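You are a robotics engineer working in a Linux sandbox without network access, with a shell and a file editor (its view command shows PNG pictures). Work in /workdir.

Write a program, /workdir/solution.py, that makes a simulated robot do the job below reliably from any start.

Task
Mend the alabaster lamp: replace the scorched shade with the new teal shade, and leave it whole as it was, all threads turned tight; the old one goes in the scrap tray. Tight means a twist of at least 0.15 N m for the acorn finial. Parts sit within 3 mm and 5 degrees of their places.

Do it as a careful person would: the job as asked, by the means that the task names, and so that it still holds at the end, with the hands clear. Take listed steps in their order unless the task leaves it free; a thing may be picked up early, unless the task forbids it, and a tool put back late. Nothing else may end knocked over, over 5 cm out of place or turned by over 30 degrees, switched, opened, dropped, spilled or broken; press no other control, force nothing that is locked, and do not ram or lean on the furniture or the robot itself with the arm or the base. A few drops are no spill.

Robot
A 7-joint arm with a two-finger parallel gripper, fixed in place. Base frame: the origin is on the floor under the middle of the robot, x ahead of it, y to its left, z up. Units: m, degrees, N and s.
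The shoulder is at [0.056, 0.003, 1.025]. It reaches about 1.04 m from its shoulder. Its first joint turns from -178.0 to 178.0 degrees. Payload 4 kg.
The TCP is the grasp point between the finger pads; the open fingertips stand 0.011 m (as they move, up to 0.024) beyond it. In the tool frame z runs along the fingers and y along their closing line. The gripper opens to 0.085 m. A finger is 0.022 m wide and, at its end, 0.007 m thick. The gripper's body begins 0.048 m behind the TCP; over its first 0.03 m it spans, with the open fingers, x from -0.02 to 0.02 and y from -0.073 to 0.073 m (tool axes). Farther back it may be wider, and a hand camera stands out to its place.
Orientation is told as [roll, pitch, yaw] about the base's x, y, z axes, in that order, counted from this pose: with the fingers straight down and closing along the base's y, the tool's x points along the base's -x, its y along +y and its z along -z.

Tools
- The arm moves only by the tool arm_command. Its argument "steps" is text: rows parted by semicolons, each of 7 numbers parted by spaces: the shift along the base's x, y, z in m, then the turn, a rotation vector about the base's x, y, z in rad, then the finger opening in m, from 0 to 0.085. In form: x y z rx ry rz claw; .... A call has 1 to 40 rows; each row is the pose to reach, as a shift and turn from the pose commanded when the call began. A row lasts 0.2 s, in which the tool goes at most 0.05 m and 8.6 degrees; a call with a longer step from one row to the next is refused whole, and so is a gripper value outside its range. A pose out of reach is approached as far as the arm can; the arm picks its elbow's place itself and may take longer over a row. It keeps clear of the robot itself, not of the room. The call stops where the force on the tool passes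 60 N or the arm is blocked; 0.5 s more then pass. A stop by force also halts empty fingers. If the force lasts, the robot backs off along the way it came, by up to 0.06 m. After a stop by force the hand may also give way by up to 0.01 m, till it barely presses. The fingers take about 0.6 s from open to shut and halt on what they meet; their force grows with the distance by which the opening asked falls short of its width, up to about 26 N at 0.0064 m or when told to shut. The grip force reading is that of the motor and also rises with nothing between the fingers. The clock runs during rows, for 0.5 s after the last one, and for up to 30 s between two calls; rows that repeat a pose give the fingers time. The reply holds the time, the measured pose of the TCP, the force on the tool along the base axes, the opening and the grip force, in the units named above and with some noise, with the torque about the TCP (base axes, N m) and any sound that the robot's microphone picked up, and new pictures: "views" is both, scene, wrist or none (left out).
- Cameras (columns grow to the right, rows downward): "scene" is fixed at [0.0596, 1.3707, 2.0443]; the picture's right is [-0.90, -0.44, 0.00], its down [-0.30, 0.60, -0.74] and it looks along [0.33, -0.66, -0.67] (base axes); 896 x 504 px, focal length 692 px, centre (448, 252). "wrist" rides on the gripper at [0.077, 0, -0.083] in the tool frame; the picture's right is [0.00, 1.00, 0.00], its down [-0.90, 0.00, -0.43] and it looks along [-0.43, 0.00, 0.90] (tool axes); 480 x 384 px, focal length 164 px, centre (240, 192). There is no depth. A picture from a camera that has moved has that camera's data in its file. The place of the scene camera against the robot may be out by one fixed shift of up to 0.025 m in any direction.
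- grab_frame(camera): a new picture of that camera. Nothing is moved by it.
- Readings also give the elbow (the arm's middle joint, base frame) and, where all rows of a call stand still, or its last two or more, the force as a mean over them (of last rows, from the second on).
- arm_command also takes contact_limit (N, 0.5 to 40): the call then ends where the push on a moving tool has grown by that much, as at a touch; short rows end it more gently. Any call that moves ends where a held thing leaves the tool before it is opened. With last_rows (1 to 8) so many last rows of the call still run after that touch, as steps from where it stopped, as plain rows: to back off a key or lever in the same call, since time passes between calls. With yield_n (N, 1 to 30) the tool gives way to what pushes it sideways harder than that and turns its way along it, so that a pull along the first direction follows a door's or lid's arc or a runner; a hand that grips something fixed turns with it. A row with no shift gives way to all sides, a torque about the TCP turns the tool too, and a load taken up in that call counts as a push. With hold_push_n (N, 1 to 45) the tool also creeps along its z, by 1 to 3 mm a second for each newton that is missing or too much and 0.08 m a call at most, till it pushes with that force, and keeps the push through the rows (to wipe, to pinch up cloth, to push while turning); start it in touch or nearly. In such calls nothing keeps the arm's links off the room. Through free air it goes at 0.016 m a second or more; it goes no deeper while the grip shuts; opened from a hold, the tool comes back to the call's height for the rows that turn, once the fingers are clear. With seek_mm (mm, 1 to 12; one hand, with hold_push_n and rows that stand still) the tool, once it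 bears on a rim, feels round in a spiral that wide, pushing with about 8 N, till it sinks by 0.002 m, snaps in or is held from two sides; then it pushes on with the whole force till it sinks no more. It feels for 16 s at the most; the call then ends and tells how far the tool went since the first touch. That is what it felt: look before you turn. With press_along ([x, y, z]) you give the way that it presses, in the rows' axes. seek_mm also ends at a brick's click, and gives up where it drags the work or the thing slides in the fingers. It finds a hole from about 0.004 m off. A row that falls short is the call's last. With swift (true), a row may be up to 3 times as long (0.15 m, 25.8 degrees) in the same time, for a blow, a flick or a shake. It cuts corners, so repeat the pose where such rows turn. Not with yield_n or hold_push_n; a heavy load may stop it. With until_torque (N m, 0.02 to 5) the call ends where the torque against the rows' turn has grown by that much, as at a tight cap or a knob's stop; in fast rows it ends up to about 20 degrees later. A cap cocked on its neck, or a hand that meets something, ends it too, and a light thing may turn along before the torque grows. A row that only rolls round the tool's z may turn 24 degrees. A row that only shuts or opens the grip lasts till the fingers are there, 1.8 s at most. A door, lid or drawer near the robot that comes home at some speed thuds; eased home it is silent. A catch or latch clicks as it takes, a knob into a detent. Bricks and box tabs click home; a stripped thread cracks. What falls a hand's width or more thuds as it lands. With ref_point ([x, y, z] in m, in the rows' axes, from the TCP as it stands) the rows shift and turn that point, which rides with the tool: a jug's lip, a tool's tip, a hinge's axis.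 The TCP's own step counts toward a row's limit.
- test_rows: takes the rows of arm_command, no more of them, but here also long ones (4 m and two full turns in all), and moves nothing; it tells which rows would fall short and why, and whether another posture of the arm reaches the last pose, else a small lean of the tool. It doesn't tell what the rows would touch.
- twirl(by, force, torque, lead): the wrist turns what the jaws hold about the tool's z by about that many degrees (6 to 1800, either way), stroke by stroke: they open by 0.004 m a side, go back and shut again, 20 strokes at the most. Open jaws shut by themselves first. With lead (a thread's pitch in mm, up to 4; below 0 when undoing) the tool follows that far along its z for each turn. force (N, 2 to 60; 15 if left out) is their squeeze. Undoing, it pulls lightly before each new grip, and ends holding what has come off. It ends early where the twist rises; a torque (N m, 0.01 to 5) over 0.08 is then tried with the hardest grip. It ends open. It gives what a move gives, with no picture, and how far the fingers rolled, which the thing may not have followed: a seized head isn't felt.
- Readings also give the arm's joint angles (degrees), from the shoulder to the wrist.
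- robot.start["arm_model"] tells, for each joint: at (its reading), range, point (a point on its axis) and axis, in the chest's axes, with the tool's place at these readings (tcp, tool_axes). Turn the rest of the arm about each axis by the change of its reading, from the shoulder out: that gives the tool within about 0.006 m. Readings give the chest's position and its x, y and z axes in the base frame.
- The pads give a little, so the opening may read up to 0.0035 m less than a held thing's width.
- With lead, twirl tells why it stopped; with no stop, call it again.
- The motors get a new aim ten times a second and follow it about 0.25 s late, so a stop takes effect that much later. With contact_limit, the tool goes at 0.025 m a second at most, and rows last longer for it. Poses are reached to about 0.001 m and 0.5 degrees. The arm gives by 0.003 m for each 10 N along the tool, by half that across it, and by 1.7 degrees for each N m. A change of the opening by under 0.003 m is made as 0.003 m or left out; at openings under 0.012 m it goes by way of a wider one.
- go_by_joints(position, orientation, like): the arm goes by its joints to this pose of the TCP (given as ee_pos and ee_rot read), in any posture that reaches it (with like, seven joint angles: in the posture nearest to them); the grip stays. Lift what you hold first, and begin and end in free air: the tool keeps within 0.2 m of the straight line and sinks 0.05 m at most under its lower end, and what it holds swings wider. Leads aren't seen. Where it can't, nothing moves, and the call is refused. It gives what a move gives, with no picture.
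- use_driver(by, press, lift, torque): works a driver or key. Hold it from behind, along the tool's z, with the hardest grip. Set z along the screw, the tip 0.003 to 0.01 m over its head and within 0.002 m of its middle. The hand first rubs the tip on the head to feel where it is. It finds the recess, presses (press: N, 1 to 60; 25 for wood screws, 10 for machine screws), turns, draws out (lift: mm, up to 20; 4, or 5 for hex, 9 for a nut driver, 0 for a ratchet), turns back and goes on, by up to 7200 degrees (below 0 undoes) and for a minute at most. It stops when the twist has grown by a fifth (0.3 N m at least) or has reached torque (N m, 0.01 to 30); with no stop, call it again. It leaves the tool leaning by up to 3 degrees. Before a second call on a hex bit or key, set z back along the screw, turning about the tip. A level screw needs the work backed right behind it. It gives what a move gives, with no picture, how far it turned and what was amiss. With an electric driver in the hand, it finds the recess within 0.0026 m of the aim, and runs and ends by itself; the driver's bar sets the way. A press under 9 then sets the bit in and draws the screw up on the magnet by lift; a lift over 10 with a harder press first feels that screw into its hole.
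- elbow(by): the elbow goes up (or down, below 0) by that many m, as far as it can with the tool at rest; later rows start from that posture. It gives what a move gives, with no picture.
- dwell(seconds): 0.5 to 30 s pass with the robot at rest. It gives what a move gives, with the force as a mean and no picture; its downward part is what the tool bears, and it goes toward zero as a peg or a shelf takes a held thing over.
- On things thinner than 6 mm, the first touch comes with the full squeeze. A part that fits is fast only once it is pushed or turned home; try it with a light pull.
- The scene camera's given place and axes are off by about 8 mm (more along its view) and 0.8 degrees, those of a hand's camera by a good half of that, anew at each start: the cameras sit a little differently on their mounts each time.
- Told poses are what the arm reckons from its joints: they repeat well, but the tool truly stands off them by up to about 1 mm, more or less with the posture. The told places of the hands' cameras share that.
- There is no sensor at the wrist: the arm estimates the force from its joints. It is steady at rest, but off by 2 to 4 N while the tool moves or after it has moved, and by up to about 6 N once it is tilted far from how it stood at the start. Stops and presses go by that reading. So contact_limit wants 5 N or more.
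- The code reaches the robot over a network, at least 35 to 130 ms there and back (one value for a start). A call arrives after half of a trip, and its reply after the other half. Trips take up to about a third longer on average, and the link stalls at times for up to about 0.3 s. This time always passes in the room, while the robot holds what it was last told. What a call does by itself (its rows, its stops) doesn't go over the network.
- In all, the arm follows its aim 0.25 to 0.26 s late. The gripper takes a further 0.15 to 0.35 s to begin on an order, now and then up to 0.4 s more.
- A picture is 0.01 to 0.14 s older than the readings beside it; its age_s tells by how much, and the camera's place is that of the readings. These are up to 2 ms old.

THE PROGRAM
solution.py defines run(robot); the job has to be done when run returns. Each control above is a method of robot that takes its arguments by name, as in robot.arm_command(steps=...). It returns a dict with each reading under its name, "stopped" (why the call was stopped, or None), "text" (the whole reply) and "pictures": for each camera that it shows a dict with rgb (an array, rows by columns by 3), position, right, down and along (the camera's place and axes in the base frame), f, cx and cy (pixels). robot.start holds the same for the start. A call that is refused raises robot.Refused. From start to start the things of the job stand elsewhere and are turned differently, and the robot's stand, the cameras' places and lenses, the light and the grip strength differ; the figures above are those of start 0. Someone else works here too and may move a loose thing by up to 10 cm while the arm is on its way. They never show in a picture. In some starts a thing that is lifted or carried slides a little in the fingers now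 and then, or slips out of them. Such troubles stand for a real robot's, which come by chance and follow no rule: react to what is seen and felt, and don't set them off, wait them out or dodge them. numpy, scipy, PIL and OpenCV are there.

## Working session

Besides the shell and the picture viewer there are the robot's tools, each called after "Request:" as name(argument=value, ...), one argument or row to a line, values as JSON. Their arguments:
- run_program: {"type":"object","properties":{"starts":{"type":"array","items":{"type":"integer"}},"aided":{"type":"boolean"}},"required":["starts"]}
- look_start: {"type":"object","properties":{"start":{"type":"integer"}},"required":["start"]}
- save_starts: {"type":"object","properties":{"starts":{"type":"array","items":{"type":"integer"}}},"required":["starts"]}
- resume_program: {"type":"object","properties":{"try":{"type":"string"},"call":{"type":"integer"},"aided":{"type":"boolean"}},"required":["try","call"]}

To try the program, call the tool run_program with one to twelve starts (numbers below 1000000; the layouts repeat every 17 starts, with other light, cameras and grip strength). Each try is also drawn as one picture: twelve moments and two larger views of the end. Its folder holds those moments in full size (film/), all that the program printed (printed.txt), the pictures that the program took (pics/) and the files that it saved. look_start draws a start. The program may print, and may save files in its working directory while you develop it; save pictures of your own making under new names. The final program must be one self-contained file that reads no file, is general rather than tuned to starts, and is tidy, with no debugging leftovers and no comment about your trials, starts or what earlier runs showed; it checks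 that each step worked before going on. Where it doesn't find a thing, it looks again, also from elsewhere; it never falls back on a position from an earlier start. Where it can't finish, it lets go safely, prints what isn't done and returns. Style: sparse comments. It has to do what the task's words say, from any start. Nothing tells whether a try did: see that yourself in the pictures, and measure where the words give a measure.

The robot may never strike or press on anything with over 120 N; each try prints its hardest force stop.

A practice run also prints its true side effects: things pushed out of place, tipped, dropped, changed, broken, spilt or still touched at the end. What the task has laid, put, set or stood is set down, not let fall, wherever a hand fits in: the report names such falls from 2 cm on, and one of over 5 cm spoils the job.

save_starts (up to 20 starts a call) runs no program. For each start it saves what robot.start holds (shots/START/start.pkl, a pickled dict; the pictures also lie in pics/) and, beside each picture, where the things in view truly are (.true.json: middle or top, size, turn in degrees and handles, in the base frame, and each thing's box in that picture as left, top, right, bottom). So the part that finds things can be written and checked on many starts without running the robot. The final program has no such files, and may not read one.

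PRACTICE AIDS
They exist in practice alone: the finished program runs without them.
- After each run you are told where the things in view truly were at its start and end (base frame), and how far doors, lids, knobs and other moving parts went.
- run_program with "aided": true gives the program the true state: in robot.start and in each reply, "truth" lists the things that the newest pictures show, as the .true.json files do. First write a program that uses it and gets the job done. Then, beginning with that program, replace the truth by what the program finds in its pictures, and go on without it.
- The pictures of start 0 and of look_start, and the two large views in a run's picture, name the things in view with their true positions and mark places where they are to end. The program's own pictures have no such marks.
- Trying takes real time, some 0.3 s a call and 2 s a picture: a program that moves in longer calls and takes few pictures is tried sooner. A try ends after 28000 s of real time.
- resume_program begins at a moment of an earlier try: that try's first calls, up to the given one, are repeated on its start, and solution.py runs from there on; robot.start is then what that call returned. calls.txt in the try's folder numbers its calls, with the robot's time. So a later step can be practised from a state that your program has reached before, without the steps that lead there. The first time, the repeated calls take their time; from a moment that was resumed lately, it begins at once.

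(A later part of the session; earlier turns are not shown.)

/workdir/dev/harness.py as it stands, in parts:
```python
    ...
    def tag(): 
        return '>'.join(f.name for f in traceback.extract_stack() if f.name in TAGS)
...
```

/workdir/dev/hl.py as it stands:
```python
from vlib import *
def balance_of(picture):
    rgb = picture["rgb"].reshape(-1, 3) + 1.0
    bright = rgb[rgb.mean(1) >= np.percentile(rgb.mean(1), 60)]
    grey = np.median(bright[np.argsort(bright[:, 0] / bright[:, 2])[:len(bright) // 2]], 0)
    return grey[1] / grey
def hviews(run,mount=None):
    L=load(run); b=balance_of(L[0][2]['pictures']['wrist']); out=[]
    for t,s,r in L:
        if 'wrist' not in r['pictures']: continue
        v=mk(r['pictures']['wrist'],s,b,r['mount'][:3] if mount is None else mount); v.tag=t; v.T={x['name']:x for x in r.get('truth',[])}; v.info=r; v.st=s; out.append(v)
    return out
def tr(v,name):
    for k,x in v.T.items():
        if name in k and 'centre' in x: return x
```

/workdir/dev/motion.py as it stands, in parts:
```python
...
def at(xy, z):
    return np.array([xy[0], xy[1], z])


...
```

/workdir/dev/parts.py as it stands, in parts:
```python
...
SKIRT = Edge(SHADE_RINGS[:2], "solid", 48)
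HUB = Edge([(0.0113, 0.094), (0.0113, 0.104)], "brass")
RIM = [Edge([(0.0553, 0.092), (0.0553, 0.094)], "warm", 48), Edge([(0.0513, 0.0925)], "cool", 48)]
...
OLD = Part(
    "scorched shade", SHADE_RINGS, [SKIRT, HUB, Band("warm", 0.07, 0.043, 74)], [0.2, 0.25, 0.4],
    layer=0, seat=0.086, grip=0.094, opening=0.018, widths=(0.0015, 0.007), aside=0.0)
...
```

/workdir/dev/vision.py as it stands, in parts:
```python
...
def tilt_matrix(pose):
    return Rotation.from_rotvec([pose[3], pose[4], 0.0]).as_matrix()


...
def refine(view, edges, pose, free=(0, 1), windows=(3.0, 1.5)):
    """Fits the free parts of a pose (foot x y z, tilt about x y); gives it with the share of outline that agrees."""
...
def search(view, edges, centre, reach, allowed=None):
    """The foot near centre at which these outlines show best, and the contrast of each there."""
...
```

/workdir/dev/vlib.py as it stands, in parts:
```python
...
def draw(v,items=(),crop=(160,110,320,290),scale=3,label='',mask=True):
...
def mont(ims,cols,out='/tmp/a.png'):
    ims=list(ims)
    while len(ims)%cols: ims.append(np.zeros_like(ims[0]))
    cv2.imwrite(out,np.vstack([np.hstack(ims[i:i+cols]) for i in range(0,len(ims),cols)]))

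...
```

Request:
run_program(
  starts=[1,4,8,11,13,14,18,21,25,28],
  aided=true,
)

```text
start 1: the program ran to its end; ended at 474 s after 131 calls; force stops 0; side effects: mend old shade was dropped, not set down; picture: runs/032_start1/film.png
truly, at the start (base frame, m): new teal shade middle [0.515, 0.488, 0.792], turned -60.0 degrees; diffuser disc middle [0.57, 0.2, 0.936], turned -90.0 degrees; copper rosette middle [0.57, 0.2, 0.947], turned -90.0 degrees; acorn finial middle [0.57, 0.2, 0.967], turned -90.0 degrees; scorched shade middle [0.57, 0.201, 0.878], turned -90.0 degrees; scrap tray top [0.55, -0.12, 0.743], turned -90.0 degrees; pygmy bulb middle [0.57, 0.2, 0.859], turned -90.0 degrees
truly, at the end (base frame, m): new teal shade middle [0.466, 0.552, 0.808], turned 116.0 degrees; diffuser disc middle [0.431, 0.096, 0.746], turned 163.0 degrees; copper rosette middle [0.721, 0.13, 0.745], turned -100.0 degrees; acorn finial middle [0.651, 0.069, 0.755], turned -126.0 degrees; scorched shade middle [0.551, -0.117, 0.796], turned -130.0 degrees; scrap tray top [0.55, -0.12, 0.743], turned -90.0 degrees; pygmy bulb middle [0.57, 0.201, 0.859], turned -90.0 degrees; alabaster lamp base middle [0.57, 0.201, 0.85], turned -90.0 degrees
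Trying again: the diffuser disc left the fingers.
Trying again: the scorched shade left the fingers.
Trying again: the scorched shade isn't where it was.
Trying again: the teal shade left the fingers.
Stopped: the teal shade is not to be seen standing on the table. Not done: fitting the teal shade, fitting the diffuser disc, fitting the copper rosette, fitting the acorn finial, the last check.

start 4: the program ran to its end; ended at 403 s after 94 calls; force stops 0; side effects: mend old shade was dropped, not set down; picture: runs/032_start4/film.png
truly, at the start (base frame, m): new teal shade middle [0.637, 0.495, 0.792], turned -27.0 degrees; diffuser disc middle [0.67, 0.2, 0.936], turned -90.0 degrees; copper rosette middle [0.67, 0.2, 0.947], turned -90.0 degrees; acorn finial middle [0.67, 0.2, 0.967], turned -90.0 degrees; scorched shade middle [0.67, 0.201, 0.878], turned -90.0 degrees; scrap tray top [0.65, -0.12, 0.743], turned -90.0 degrees; pygmy bulb middle [0.67, 0.2, 0.859], turned -90.0 degrees
truly, at the end (base frame, m): new teal shade middle [0.637, 0.495, 0.792], turned -27.0 degrees; diffuser disc middle [0.529, 0.119, 0.746], turned 147.0 degrees; copper rosette middle [0.74, 0.06, 0.745], turned 179.0 degrees; acorn finial middle [0.589, 0.06, 0.755], turned -167.0 degrees; scorched shade middle [0.651, 0.197, 0.796], turned -173.0 degrees; scrap tray top [0.65, -0.12, 0.743], turned -90.0 degrees; pygmy bulb middle [0.671, 0.201, 0.859], turned -90.0 degrees
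Trying again: the diffuser disc left the fingers.
Trying again: the scorched shade left the fingers.
Stopped: the scorched shade is not to be seen standing on the table. Not done: taking off the scorched shade, gathering the parts, fitting the teal shade, fitting the diffuser disc, fitting the copper rosette, fitting the acorn finial, the last check.

start 8: the program ran to its end; ended at 446 s after 129 calls; force stops 0; side effects: mend old shade was dropped, not set down; picture: runs/032_start8/film.png
truly, at the start (base frame, m): new teal shade middle [0.559, 0.483, 0.792], turned 37.0 degrees; diffuser disc middle [0.62, 0.15, 0.936], turned -90.0 degrees; copper rosette middle [0.62, 0.15, 0.947], turned -90.0 degrees; acorn finial middle [0.62, 0.15, 0.967], turned -90.0 degrees; scorched shade middle [0.62, 0.151, 0.878], turned -90.0 degrees; scrap tray top [0.6, -0.17, 0.743], turned -90.0 degrees; pygmy bulb middle [0.62, 0.15, 0.859], turned -90.0 degrees
truly, at the end (base frame, m): new teal shade middle [0.559, 0.483, 0.792], turned 37.0 degrees; diffuser disc middle [0.501, 0.043, 0.746], turned 167.0 degrees; copper rosette middle [0.629, 0.329, 0.745], turned -74.0 degrees; acorn finial middle [0.73, 0.018, 0.755], turned -122.0 degrees; scorched shade middle [0.607, -0.159, 0.796], turned -122.0 degrees; scrap tray top [0.6, -0.17, 0.743], turned -90.0 degrees; pygmy bulb middle [0.62, 0.15, 0.859], turned -90.0 degrees
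Trying again: the diffuser disc left the fingers.
Trying again: the scorched shade left the fingers.
Trying again: the scorched shade isn't where it was.
Trying again: the scorched shade isn't where it was.
Trying again: the scorched shade isn't where it was.
Trying again: the scorched shade isn't where it was.
Trying again: the scorched shade isn't where it was.
Trying again: the scorched shade isn't where it was.
Stopped: the scorched shade isn't where it was. Not done: taking off the scorched shade, gathering the parts, fitting the teal shade, fitting the diffuser disc, fitting the copper rosette, fitting the acorn finial, the last check.

start 11: the program ran to its end; ended at 415 s after 105 calls; force stops 0; side effects: mend old shade was dropped, not set down; picture: runs/032_start11/film.png
truly, at the start (base frame, m): new teal shade middle [0.61, 0.438, 0.792], turned -8.0 degrees; diffuser disc middle [0.57, 0.05, 0.936], turned -90.0 degrees; copper rosette middle [0.57, 0.05, 0.947], turned -90.0 degrees; acorn finial middle [0.57, 0.05, 0.967], turned -90.0 degrees; scorched shade middle [0.57, 0.051, 0.878], turned -90.0 degrees; scrap tray top [0.55, -0.27, 0.743], turned -90.0 degrees
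truly, at the end (base frame, m): new teal shade middle [0.61, 0.438, 0.792], turned -8.0 degrees; diffuser disc middle [0.462, 0.241, 0.746], turned -60.0 degrees; copper rosette middle [0.651, 0.2, 0.745], turned -70.0 degrees; acorn finial middle [0.57, 0.21, 0.755], turned 6.0 degrees; scorched shade middle [0.55, 0.051, 0.795], turned -178.0 degrees; scrap tray top [0.55, -0.27, 0.743], turned -90.0 degrees; pygmy bulb middle [0.57, 0.05, 0.859], turned -90.0 degrees; alabaster lamp base middle [0.57, 0.05, 0.85], turned -90.0 degrees
Trying again: the diffuser disc left the fingers.
Trying again: the scorched shade left the fingers.
Trying again: the scorched shade left the fingers.
Stopped: the scorched shade is not to be seen standing on the table. Not done: taking off the scorched shade, gathering the parts, fitting the teal shade, fitting the diffuser disc, fitting the copper rosette, fitting the acorn finial, the last check.

start 13: the program ran to its end; ended at 390 s after 93 calls; force stops 0; side effects: mend old shade was dropped, not set down; picture: runs/032_start13/film.png
truly, at the start (base frame, m): new teal shade middle [0.692, 0.408, 0.792], turned 82.0 degrees; diffuser disc middle [0.67, 0.15, 0.936], turned -90.0 degrees; copper rosette middle [0.67, 0.15, 0.947], turned -90.0 degrees; acorn finial middle [0.67, 0.15, 0.967], turned -90.0 degrees; scorched shade middle [0.67, 0.151, 0.878], turned -90.0 degrees; scrap tray top [0.65, -0.17, 0.743], turned -90.0 degrees
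truly, at the end (base frame, m): new teal shade middle [0.692, 0.408, 0.792], turned 82.0 degrees; diffuser disc middle [0.534, 0.263, 0.746], turned 90.0 degrees; copper rosette middle [0.741, 0.008, 0.745], turned -170.0 degrees; acorn finial middle [0.58, 0.019, 0.755], turned -133.0 degrees; scorched shade middle [0.653, 0.139, 0.796], turned -165.0 degrees; scrap tray top [0.65, -0.17, 0.743], turned -90.0 degrees; pygmy bulb middle [0.67, 0.151, 0.859], turned -88.0 degrees
Trying again: the diffuser disc left the fingers.
Trying again: the scorched shade left the fingers.
Stopped: the scorched shade is not to be seen standing on the table. Not done: taking off the scorched shade, gathering the parts, fitting the teal shade, fitting the diffuser disc, fitting the copper rosette, fitting the acorn finial, the last check.

start 14: the program ran to its end; ended at 539 s after 175 calls; force stops 0; side effects: mend old shade was dropped, not set down; picture: runs/032_start14/film.png
truly, at the start (base frame, m): new teal shade middle [0.574, 0.445, 0.792], turned 77.0 degrees; diffuser disc middle [0.57, 0.15, 0.936], turned -90.0 degrees; copper rosette middle [0.57, 0.15, 0.947], turned -90.0 degrees; acorn finial middle [0.57, 0.15, 0.967], turned -90.0 degrees; scorched shade middle [0.57, 0.151, 0.878], turned -90.0 degrees; scrap tray top [0.55, -0.17, 0.743], turned -90.0 degrees; pygmy bulb middle [0.57, 0.15, 0.859], turned -90.0 degrees
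truly, at the end (base frame, m): new teal shade middle [0.55, 0.142, 0.796], turned 68.0 degrees; diffuser disc middle [0.429, 0.29, 0.746], turned -68.0 degrees; copper rosette middle [0.641, 0.302, 0.745], turned -59.0 degrees; acorn finial middle [0.659, 0.021, 0.755], turned -119.0 degrees; scorched shade middle [0.549, -0.106, 0.813], turned -116.0 degrees; pygmy bulb middle [0.57, 0.15, 0.859], turned -90.0 degrees; alabaster lamp base middle [0.57, 0.15, 0.85], turned -90.0 degrees
Trying again: the diffuser disc left the fingers.
Trying again: the scorched shade left the fingers.
Trying again: the scorched shade isn't where it was.
Trying again: the scorched shade isn't where it was.
Trying again: the scorched shade isn't where it was.
Trying again: the teal shade left the fingers.
Trying again: the teal shade left the fingers.
Stopped: the teal shade is not to be seen standing on the table. Not done: fitting the teal shade, fitting the diffuser disc, fitting the copper rosette, fitting the acorn finial, the last check.

start 18: the program ran to its end; ended at 481 s after 141 calls; force stops 0; side effects: mend old shade was dropped, not set down; picture: runs/032_start18/film.png
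truly, at the start (base frame, m): new teal shade middle [0.515, 0.488, 0.792], turned -60.0 degrees; diffuser disc middle [0.57, 0.2, 0.936], turned -90.0 degrees; copper rosette middle [0.57, 0.2, 0.947], turned -90.0 degrees; acorn finial middle [0.57, 0.2, 0.967], turned -90.0 degrees; scorched shade middle [0.57, 0.201, 0.878], turned -90.0 degrees; scrap tray top [0.55, -0.12, 0.743], turned -90.0 degrees; pygmy bulb middle [0.57, 0.2, 0.859], turned -90.0 degrees; scrap tray middle [0.55, -0.12, 0.755], turned -90.0 degrees; alabaster lamp base middle [0.57, 0.2, 0.85], turned -90.0 degrees
truly, at the end (base frame, m): new teal shade middle [0.515, 0.488, 0.792], turned -60.0 degrees; diffuser disc middle [0.431, 0.09, 0.746], turned 163.0 degrees; copper rosette middle [0.62, 0.36, 0.745], turned -49.0 degrees; acorn finial middle [0.66, 0.07, 0.755], turned -135.0 degrees; scorched shade middle [0.557, 0.073, 0.807], turned -108.0 degrees; scrap tray top [0.55, -0.12, 0.743], turned -90.0 degrees; pygmy bulb middle [0.57, 0.2, 0.859], turned -90.0 degrees; alabaster lamp base middle [0.57, 0.2, 0.85], turned -90.0 degrees
Trying again: the diffuser disc left the fingers.
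Trying again: the scorched shade left the fingers.
Trying again: the scorched shade left the fingers.
Trying again: the scorched shade isn't standing where it was.
Trying again: the scorched shade isn't standing where it was.
Trying again: the scorched shade isn't standing where it was.
Trying again: the scorched shade isn't standing where it was.
Trying again: the scorched shade isn't standing where it was.
Stopped: the scorched shade isn't standing where it was. Not done: taking off the scorched shade, gathering the parts, fitting the teal shade, fitting the diffuser disc, fitting the copper rosette, fitting the acorn finial, the last check.

start 21: the program ran to its end; ended at 509 s after 150 calls; force stops 0; side effects: mend old shade was dropped, not set down; picture: runs/032_start21/film.png
truly, at the start (base frame, m): new teal shade middle [0.637, 0.495, 0.792], turned -27.0 degrees; diffuser disc middle [0.67, 0.2, 0.936], turned -90.0 degrees; copper rosette middle [0.67, 0.2, 0.947], turned -90.0 degrees; acorn finial middle [0.67, 0.2, 0.967], turned -90.0 degrees; scorched shade middle [0.67, 0.201, 0.878], turned -90.0 degrees; scrap tray top [0.65, -0.12, 0.743], turned -90.0 degrees; scrap tray middle [0.65, -0.12, 0.755], turned -90.0 degrees
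truly, at the end (base frame, m): new teal shade middle [0.651, 0.19, 0.796], turned -50.0 degrees; diffuser disc middle [0.519, 0.118, 0.746], turned 148.0 degrees; copper rosette middle [0.591, 0.058, 0.745], turned 169.0 degrees; acorn finial middle [0.72, 0.051, 0.755], turned -151.0 degrees; scorched shade middle [0.652, -0.124, 0.796], turned -124.0 degrees; scrap tray top [0.65, -0.12, 0.743], turned -90.0 degrees; pygmy bulb middle [0.67, 0.2, 0.859], turned -90.0 degrees
Trying again: the diffuser disc left the fingers.
Trying again: the scorched shade left the fingers.
Trying again: the teal shade isn't where it was.
Trying again: the teal shade left the fingers.
Stopped: the teal shade is not to be seen standing on the table. Not done: fitting the teal shade, fitting the diffuser disc, fitting the copper rosette, fitting the acorn finial, the last check.

start 25: the program ran to its end; ended at 418 s after 114 calls; force stops 0; side effects: mend old shade was dropped, not set down; picture: runs/032_start25/film.png
truly, at the start (base frame, m): new teal shade middle [0.559, 0.483, 0.792], turned 37.0 degrees; diffuser disc middle [0.62, 0.15, 0.936], turned -90.0 degrees; copper rosette middle [0.62, 0.15, 0.947], turned -90.0 degrees; acorn finial middle [0.62, 0.15, 0.967], turned -90.0 degrees; scorched shade middle [0.62, 0.151, 0.878], turned -90.0 degrees; scrap tray top [0.6, -0.17, 0.743], turned -90.0 degrees; pygmy bulb middle [0.62, 0.15, 0.859], turned -90.0 degrees
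truly, at the end (base frame, m): new teal shade middle [0.559, 0.483, 0.792], turned 37.0 degrees; diffuser disc middle [0.654, 0.053, 0.746], turned 155.0 degrees; copper rosette middle [0.73, 0.02, 0.745], turned 178.0 degrees; acorn finial middle [0.621, 0.33, 0.755], turned -10.0 degrees; scorched shade middle [0.598, 0.031, 0.813], turned -103.0 degrees; scrap tray top [0.6, -0.17, 0.743], turned -90.0 degrees; pygmy bulb middle [0.621, 0.151, 0.859], turned -90.0 degrees; alabaster lamp base middle [0.621, 0.151, 0.85], turned -90.0 degrees
Trying again: the diffuser disc left the fingers.
Trying again: the scorched shade left the fingers.
Trying again: the scorched shade isn't standing where it was.
Trying again: the scorched shade isn't standing where it was.
Trying again: the scorched shade isn't standing where it was.
Trying again: the scorched shade isn't standing where it was.
Trying again: the scorched shade isn't standing where it was.
Trying again: the scorched shade isn't standing where it was.
Stopped: the scorched shade isn't standing where it was. Not done: taking off the scorched shade, gathering the parts, fitting the teal shade, fitting the diffuser disc, fitting the copper rosette, fitting the acorn finial, the last check.

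start 28: the program ran to its end; ended at 388 s after 93 calls; force stops 0; side effects: mend old shade was dropped, not set down; picture: runs/032_start28/film.png
truly, at the start (base frame, m): new teal shade middle [0.61, 0.438, 0.792], turned -8.0 degrees; diffuser disc middle [0.57, 0.05, 0.936], turned -90.0 degrees; copper rosette middle [0.57, 0.05, 0.947], turned -90.0 degrees; acorn finial middle [0.57, 0.05, 0.967], turned -90.0 degrees; scorched shade middle [0.57, 0.051, 0.878], turned -90.0 degrees; scrap tray top [0.55, -0.27, 0.743], turned -90.0 degrees; pygmy bulb middle [0.57, 0.05, 0.859], turned -90.0 degrees; alabaster lamp base middle [0.57, 0.05, 0.85], turned -90.0 degrees
truly, at the end (base frame, m): new teal shade middle [0.61, 0.438, 0.792], turned -8.0 degrees; diffuser disc middle [0.731, -0.061, 0.746], turned -96.0 degrees; copper rosette middle [0.531, 0.221, 0.745], turned -35.0 degrees; acorn finial middle [0.62, 0.21, 0.755], turned -16.0 degrees; scorched shade middle [0.55, 0.05, 0.795], turned 178.0 degrees; scrap tray top [0.55, -0.27, 0.743], turned -90.0 degrees; pygmy bulb middle [0.57, 0.05, 0.859], turned -90.0 degrees; alabaster lamp base middle [0.57, 0.05, 0.85], turned -90.0 degrees
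Trying again: the diffuser disc left the fingers.
Trying again: the scorched shade left the fingers.
Stopped: the scorched shade is not to be seen standing on the table. Not done: taking off the scorched shade, gathering the parts, fitting the teal shade, fitting the diffuser disc, fitting the copper rosette, fitting the acorn finial, the last check.
```

```bash
cd /workdir/runs; for d in 032_start*; do sed "s/^/${d#032_start} /" $d/exp.txt; done | sort -k2,2 -k7,7 | cut -c1-120; cd ../dev; cat > t32.py <<'E'
from hl import *
ims=[]
for run,k in (('032_start4',-1),('032_start11',-1),('032_start13',-1),('032_start28',-1),('032_start21',-1),('032_start14',-1),('032_start1',-1),('032_start18',-1),('032_start25',-1),('032_start8',-1)):
    V=[v for v in hviews(run) if 'regain' in v.tag and 'overviews' not in v.tag]; v=V[k]
    ims.append(draw(v,crop=(160,70,320,230),scale=1.6,label=run[4:]))
mont(ims,5)
E
python3 t32.py
```

```text
13 diffuser disc let fall at r0.027 z0.228 -> r0.176 z0.006 tilt 180 moved 0.17
25 diffuser disc let fall at r0.049 z0.228 -> r0.106 z0.006 tilt 0 moved 0.10
4 diffuser disc let fall at r0.163 z0.037 -> r0.164 z0.006 tilt 0 moved 0.00
21 diffuser disc let fall at r0.168 z0.130 -> r0.170 z0.006 tilt 0 moved 0.00
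8 diffuser disc let fall at r0.172 z0.101 -> r0.162 z0.006 tilt 0 moved 0.01
1 diffuser disc let fall at r0.177 z0.129 -> r0.173 z0.006 tilt 0 moved 0.01
18 diffuser disc let fall at r0.179 z0.056 -> r0.178 z0.006 tilt 0 moved 0.00
28 diffuser disc let fall at r0.196 z0.090 -> r0.197 z0.006 tilt 0 moved 0.00
14 diffuser disc let fall at r0.198 z0.150 -> r0.199 z0.006 tilt 0 moved 0.00
11 diffuser disc let fall at r0.219 z0.090 -> r0.220 z0.006 tilt 0 moved 0.00
11 scorched shade let fall at r0.000 z0.146 -> r0.001 z0.138 tilt 0 moved 0.03
18 scorched shade let fall at r0.000 z0.161 -> r0.002 z0.138 tilt 0 moved 0.02
11 scorched shade let fall at r0.064 z0.251 -> r0.021 z0.055 tilt 2 moved 0.05
13 scorched shade let fall at r0.082 z0.250 -> r0.021 z0.056 tilt 3 moved 0.05
4 scorched shade let fall at r0.082 z0.250 -> r0.022 z0.056 tilt 3 moved 0.06
28 scorched shade let fall at r0.099 z0.250 -> r0.019 z0.055 tilt 2 moved 0.08
25 scorched shade let fall at r0.140 z0.250 -> r0.123 z0.073 tilt 8 moved 0.00
18 scorched shade let fall at r0.160 z0.250 -> r0.128 z0.067 tilt 11 moved 0.02
14 scorched shade let fall at r0.314 z0.110 -> r0.310 z0.056 tilt 0 moved 0.02
8 scorched shade let fall at r0.315 z0.216 -> r0.311 z0.056 tilt 0 moved 0.02
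1 scorched shade let fall at r0.320 z0.197 -> r0.317 z0.056 tilt 0 moved 0.02
21 scorched shade let fall at r0.324 z0.198 -> r0.319 z0.056 tilt 0 moved 0.02
14 teal shade let fall at r0.010 z0.176 -> r0.021 z0.056 tilt 3 moved 0.03
21 teal shade let fall at r0.010 z0.140 -> r0.019 z0.056 tilt 3 moved 0.03
1 teal shade let fall at r0.086 z0.248 -> r0.364 z0.068 tilt 106 moved 0.26
14 teal shade let fall at r0.234 z0.245 -> r0.021 z0.056 tilt 3 moved 0.21
```

View /tmp/a.png

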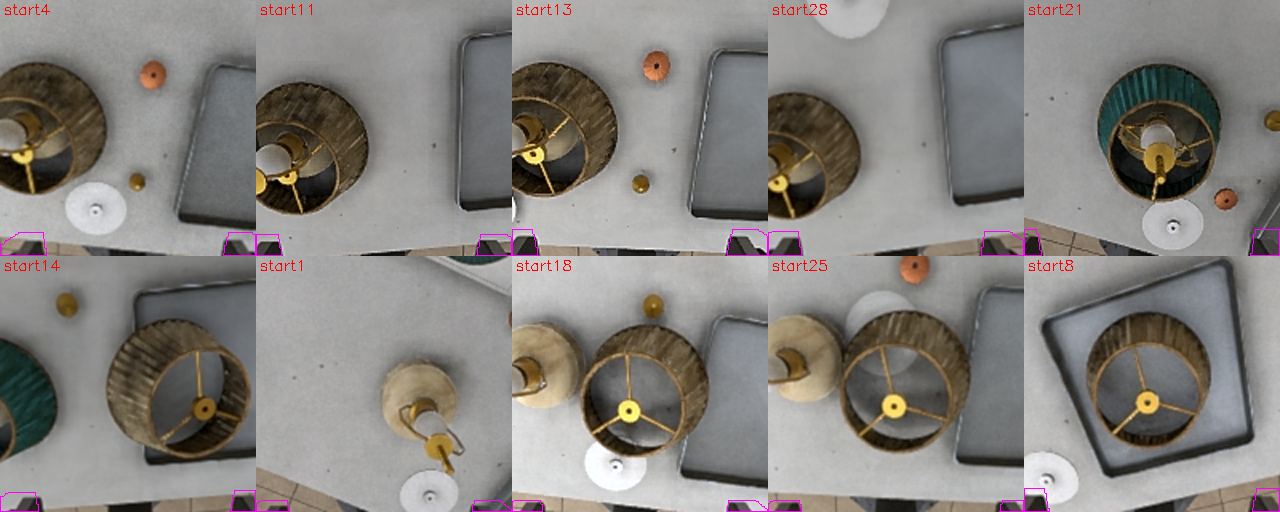

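```bash
cd /workdir/runs; awk '/dwell/{n++} n>=3' 032_start8/trace.txt | sed 's/F\[[^]]*\]//' | cut -c1-150 | sed -n 4,17p; echo; awk '/dwell/{n++} n>=3' 032_start14/trace.txt | grep -E "find_lying: sco|stopped|shut_on|set_down" | sed 's/F\[[^]]*\]//' | cut -c1-150 | head -24; cd ../dev; cat > t33.py <<'E'
from hl import *
for run in ('032_start8','032_start18','032_start25','032_start14'):
    for v in [v for v in hviews(run) if 'rshadO' in v.tag and ('pick' in v.tag or v.tag.endswith('regain'))][:5]:
        t=tr(v,'scorched'); table=v.info['table']
        print(run,v.tag[-6:],round(v.eye[2]-table,2),t['tilt'],[search(v,OLD.cues,at(t['centre'],table+r),0.03)[1].astype(float).round(2).tolist() for r in (0,0.015)])
E
python3 t33.py
```

```text
372 rshadO:regain  [0.6078, -0.163, 1.0307] [0.1, -0.1, 163.7] w0.0851    
  pic 17 regain
    find_lying: scorched shade [609.7, -158.5, 741.1] tilt [0. 0.] err[2.7, 0.5] tilt0
373 rshadO:fetch>pick  [0.5851, -0.151, 0.9312] [0.1, -0.2, 164.0] w0.0185    
  pic 18 fetch>pick
    find_lying: scorched shade [610.1, -159.9, 747.7] tilt [-0.3 -1. ] err[3.1, -0.9] tilt0
375 rshadO:fetch>pick  [0.5967, -0.136, 0.9304] [0.1, -0.1, 117.5] w0.0185    
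378 rshadO:fetch>pick>feel  [0.5966, -0.1365, 0.8911] [0.1, -0.1, 117.6] w0.0185    
  pic 19 fetch>pick
    find_lying: scorched shade [608.8, -160.4, 747.5] tilt [-0.9 -0.5] err[1.8, -1.4] tilt0
382 rshadO:fetch>pick>feel  [0.5948, -0.137, 0.8414] [0.1, -0.1, 117.6] w0.0185    
  pic 20 fetch>pick
    find_lying: scorched shade None
383 rshadO:fetch>pick  [0.5952, -0.1369, 0.9316] [0.0, 0.0, 117.6] w0.0185    

362 rshadO:scrap>set_down dwell [0.5388, -0.1402, 0.943] [-0.1, 0.1, 114.1] w0.0281    
363 rshadO:scrap>set_down dwell [0.5388, -0.1402, 0.943] [-0.1, 0.1, 114.1] w0.0281    
  pic 16 scrap>set_down
    find_lying: scorched shade [544.9, -160.8, 740.2] tilt [0. 0.] err[-1.1, -0.8] tilt0
    find_lying: scorched shade [544.8, -161.2, 746.6] tilt [ 0.2 -0.1] err[-1.2, -1.2] tilt0
    find_lying: scorched shade None
    find_lying: scorched shade [544.5, -161.2, 746.7] tilt [ 0.2 -0. ] err[-1.5, -1.2] tilt0
    find_lying: scorched shade [544.3, -160.4, 754.8] tilt [ 0.7 -0.1] err[-1.7, -0.4] tilt0
    find_lying: scorched shade None
    find_lying: scorched shade [544.8, -161.2, 746.7] tilt [ 0.1 -0.1] err[-1.2, -1.2] tilt0
    find_lying: scorched shade [544.2, -160.7, 754.3] tilt [ 0.7 -0.1] err[-1.8, -0.7] tilt0
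    find_lying: scorched shade None
    find_lying: scorched shade [544.8, -161.1, 746.4] tilt [ 0.2 -0.1] err[-1.2, -1.1] tilt0
    find_lying: scorched shade [545.0, -161.5, 746.4] tilt [ 0.1 -0.4] err[-1.0, -1.5] tilt0
    find_lying: scorched shade [542.7, -162.6, 740.6] tilt [-0.9 -0.9] err[-3.3, -2.6] tilt0
410 rshadO:fetch>pick>shut_on  [0.534, -0.1383, 0.8401] [-0.1, 0.1, 114.7] w0.0036    
413 rshadO:scrap>set_down  [0.5395, -0.1414, 0.95] [-0.3, 0.2, 112.4] w0.0036    
417 rshadO:scrap>set_down>feel  [0.54, -0.1414, 0.8611] [-0.3, 0.1, 112.4] w0.0036    
422 rshadO:scrap>set_down>feel  [0.5401, -0.1411, 0.8402] [-0.3, 0.1, 112.5] w0.0036  stopped in row 17: the force on the tool changed by as much as w
423 rshadO:scrap>set_down>let_go  [0.5402, -0.1411, 0.8402] [-0.3, 0.1, 112.4] w0.018    
424 rshadO:scrap>set_down>let_go  [0.5397, -0.1408, 0.9002] [-0.3, 0.2, 112.5] w0.018    
    find_lying: scorched shade [548.9, -164.5, 740.2] tilt [0. 0.] err[-1.1, -1.5] tilt0
444 fshad:fetch>pick>shut_on  [0.5487, 0.4374, 0.8355] [-0.1, 0.0, -162.3] w0.0036    
496 fshad:fetch>pick>shut_on  [0.5391, -0.1415, 0.8397] [-0.2, 0.0, 113.0] w0.0036    
032_start8 regain 0.37 0 [[0.57, 0.94, 0.88], [0.89, 0.95, 0.85]]
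032_start8 h>pick 0.27 0 [[0.21, 0.87, 0.6], [0.32, 0.84, 0.6]]
032_start8 h>pick 0.23 0 [[0.05, 0.84, 0.6], [0.33, 0.56, 0.6]]
032_start8 h>pick 0.18 0 [[0.02, 0.56, 0.6], [0.37, 0.17, 0.6]]
032_start8 h>pick 0.27 0 [[0.24, 0.81, 0.6], [0.33, 0.83, 0.6]]
032_start18 regain 0.37 0 [[0.07, 0.37, 0.88], [0.12, 0.29, 0.84]]
032_start18 regain 0.37 11 [[0.26, 0.62, 0.95], [0.32, 0.56, 0.94]]
032_start18 h>pick 0.27 11 [[0.23, 0.7, 0.67], [0.07, 0.73, 0.6]]
032_start18 regain 0.38 11 [[0.26, 0.52, 0.86], [0.34, 0.44, 0.83]]
032_start18 h>pick 0.27 11 [[0.24, 0.68, 0.69], [0.12, 0.68, 0.6]]
032_start25 regain 0.37 8 [[0.29, 0.81, 0.95], [0.45, 0.78, 0.95]]
032_start25 h>pick 0.27 8 [[0.18, 0.75, 0.7], [0.26, 0.83, 0.6]]
032_start25 regain 0.37 8 [[0.26, 0.68, 0.92], [0.4, 0.65, 0.9]]
032_start25 h>pick 0.27 8 [[0.2, 0.68, 0.6], [0.34, 0.75, 0.6]]
032_start25 regain 0.37 8 [[0.25, 0.78, 0.89], [0.39, 0.76, 0.87]]
032_start14 regain 0.37 0 [[0.6, 0.9, 0.91], [0.8, 0.89, 0.9]]
032_start14 h>pick 0.27 0 [[0.26, 0.81, 0.6], [0.31, 0.71, 0.6]]
032_start14 h>pick 0.23 0 [[0.13, 0.74, 0.6], [0.2, 0.62, 0.6]]
032_start14 h>pick 0.27 0 [[0.3, 0.79, 0.6], [0.3, 0.71, 0.6]]
032_start14 h>pick 0.23 0 [[0.11, 0.76, 0.6], [0.22, 0.54, 0.6]]
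```

```bash
cd /workdir/dev; cat > t33.py <<'E'
from hl import *
import glob,os
R={}
for d in sorted(glob.glob('../runs/03[12]_*')):
    run=os.path.basename(d)
    for v in hviews(run):
        if 'pick' not in v.tag or 'shad' not in v.tag: continue
        n='scorched' if 'shadO' in v.tag else 'teal'; t=tr(v,n); table=v.info['table']
        if not t or np.linalg.norm(v.tcp[:2]-t['centre'][:2])>0.1: continue
        best=max((search(v,[RIM[1],HUB],at(t['centre'],table+r),0.025) for r in (0,0.015)),key=lambda x:np.sqrt(np.maximum(x[1],0)).sum())
        f0,s0=search(v,[RIM[1],HUB],at(t['centre'],table),0.025)
        p=refine(v,[RIM[1],HUB],f0,free=(0,1,2))[0]; p=refine(v,[SKIRT,HUB]+RIM,p,free=range(5),windows=(5,3,1.5))[0]
        mid=p[:3]+tilt_matrix(p)[:,2]*0.052
        R.setdefault((n,t['tilt']>5,v.tool[2,2]>-0.99),[]).append([*best[1],*s0,np.linalg.norm(mid[:2]-t['centre'][:2])*1000,abs(mid[2]-t['centre'][2])*1000,abs(np.degrees(np.hypot(*p[3:]))-t['tilt'])])
for k,r in R.items(): r=np.array(r); print(k,len(r),'\n',np.percentile(r,[0,50,100],axis=0).round(2))
E
python3 t33.py
```

```text
('teal', False, np.True_) 7 
 [[0.55 0.34 0.55 0.34 0.49 0.09 0.38]
 [0.62 0.82 0.62 0.82 1.64 1.   0.58]
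 [0.76 0.95 0.76 0.95 2.18 2.86 0.82]]
('teal', False, np.False_) 56 
 [[0.42 0.28 0.42 0.28 0.19 0.09 0.14]
 [0.81 0.69 0.81 0.69 1.51 1.   0.43]
 [0.94 0.89 0.94 0.89 2.79 2.91 0.9 ]]
('scorched', False, np.False_) 37 
 [[0.02 0.3  0.02 0.3  0.88 0.09 0.08]
 [0.38 0.6  0.38 0.6  1.88 2.38 0.92]
 [0.52 0.81 0.52 0.81 2.97 4.57 1.19]]
('scorched', True, np.False_) 11 
 [[ 0.25  0.41  0.06  0.23  0.69  0.89  0.1 ]
 [ 0.28  0.62  0.1   0.74  5.29  7.27  4.7 ]
 [ 0.33  0.69  0.38  0.81  9.77 14.6   7.47]]
```

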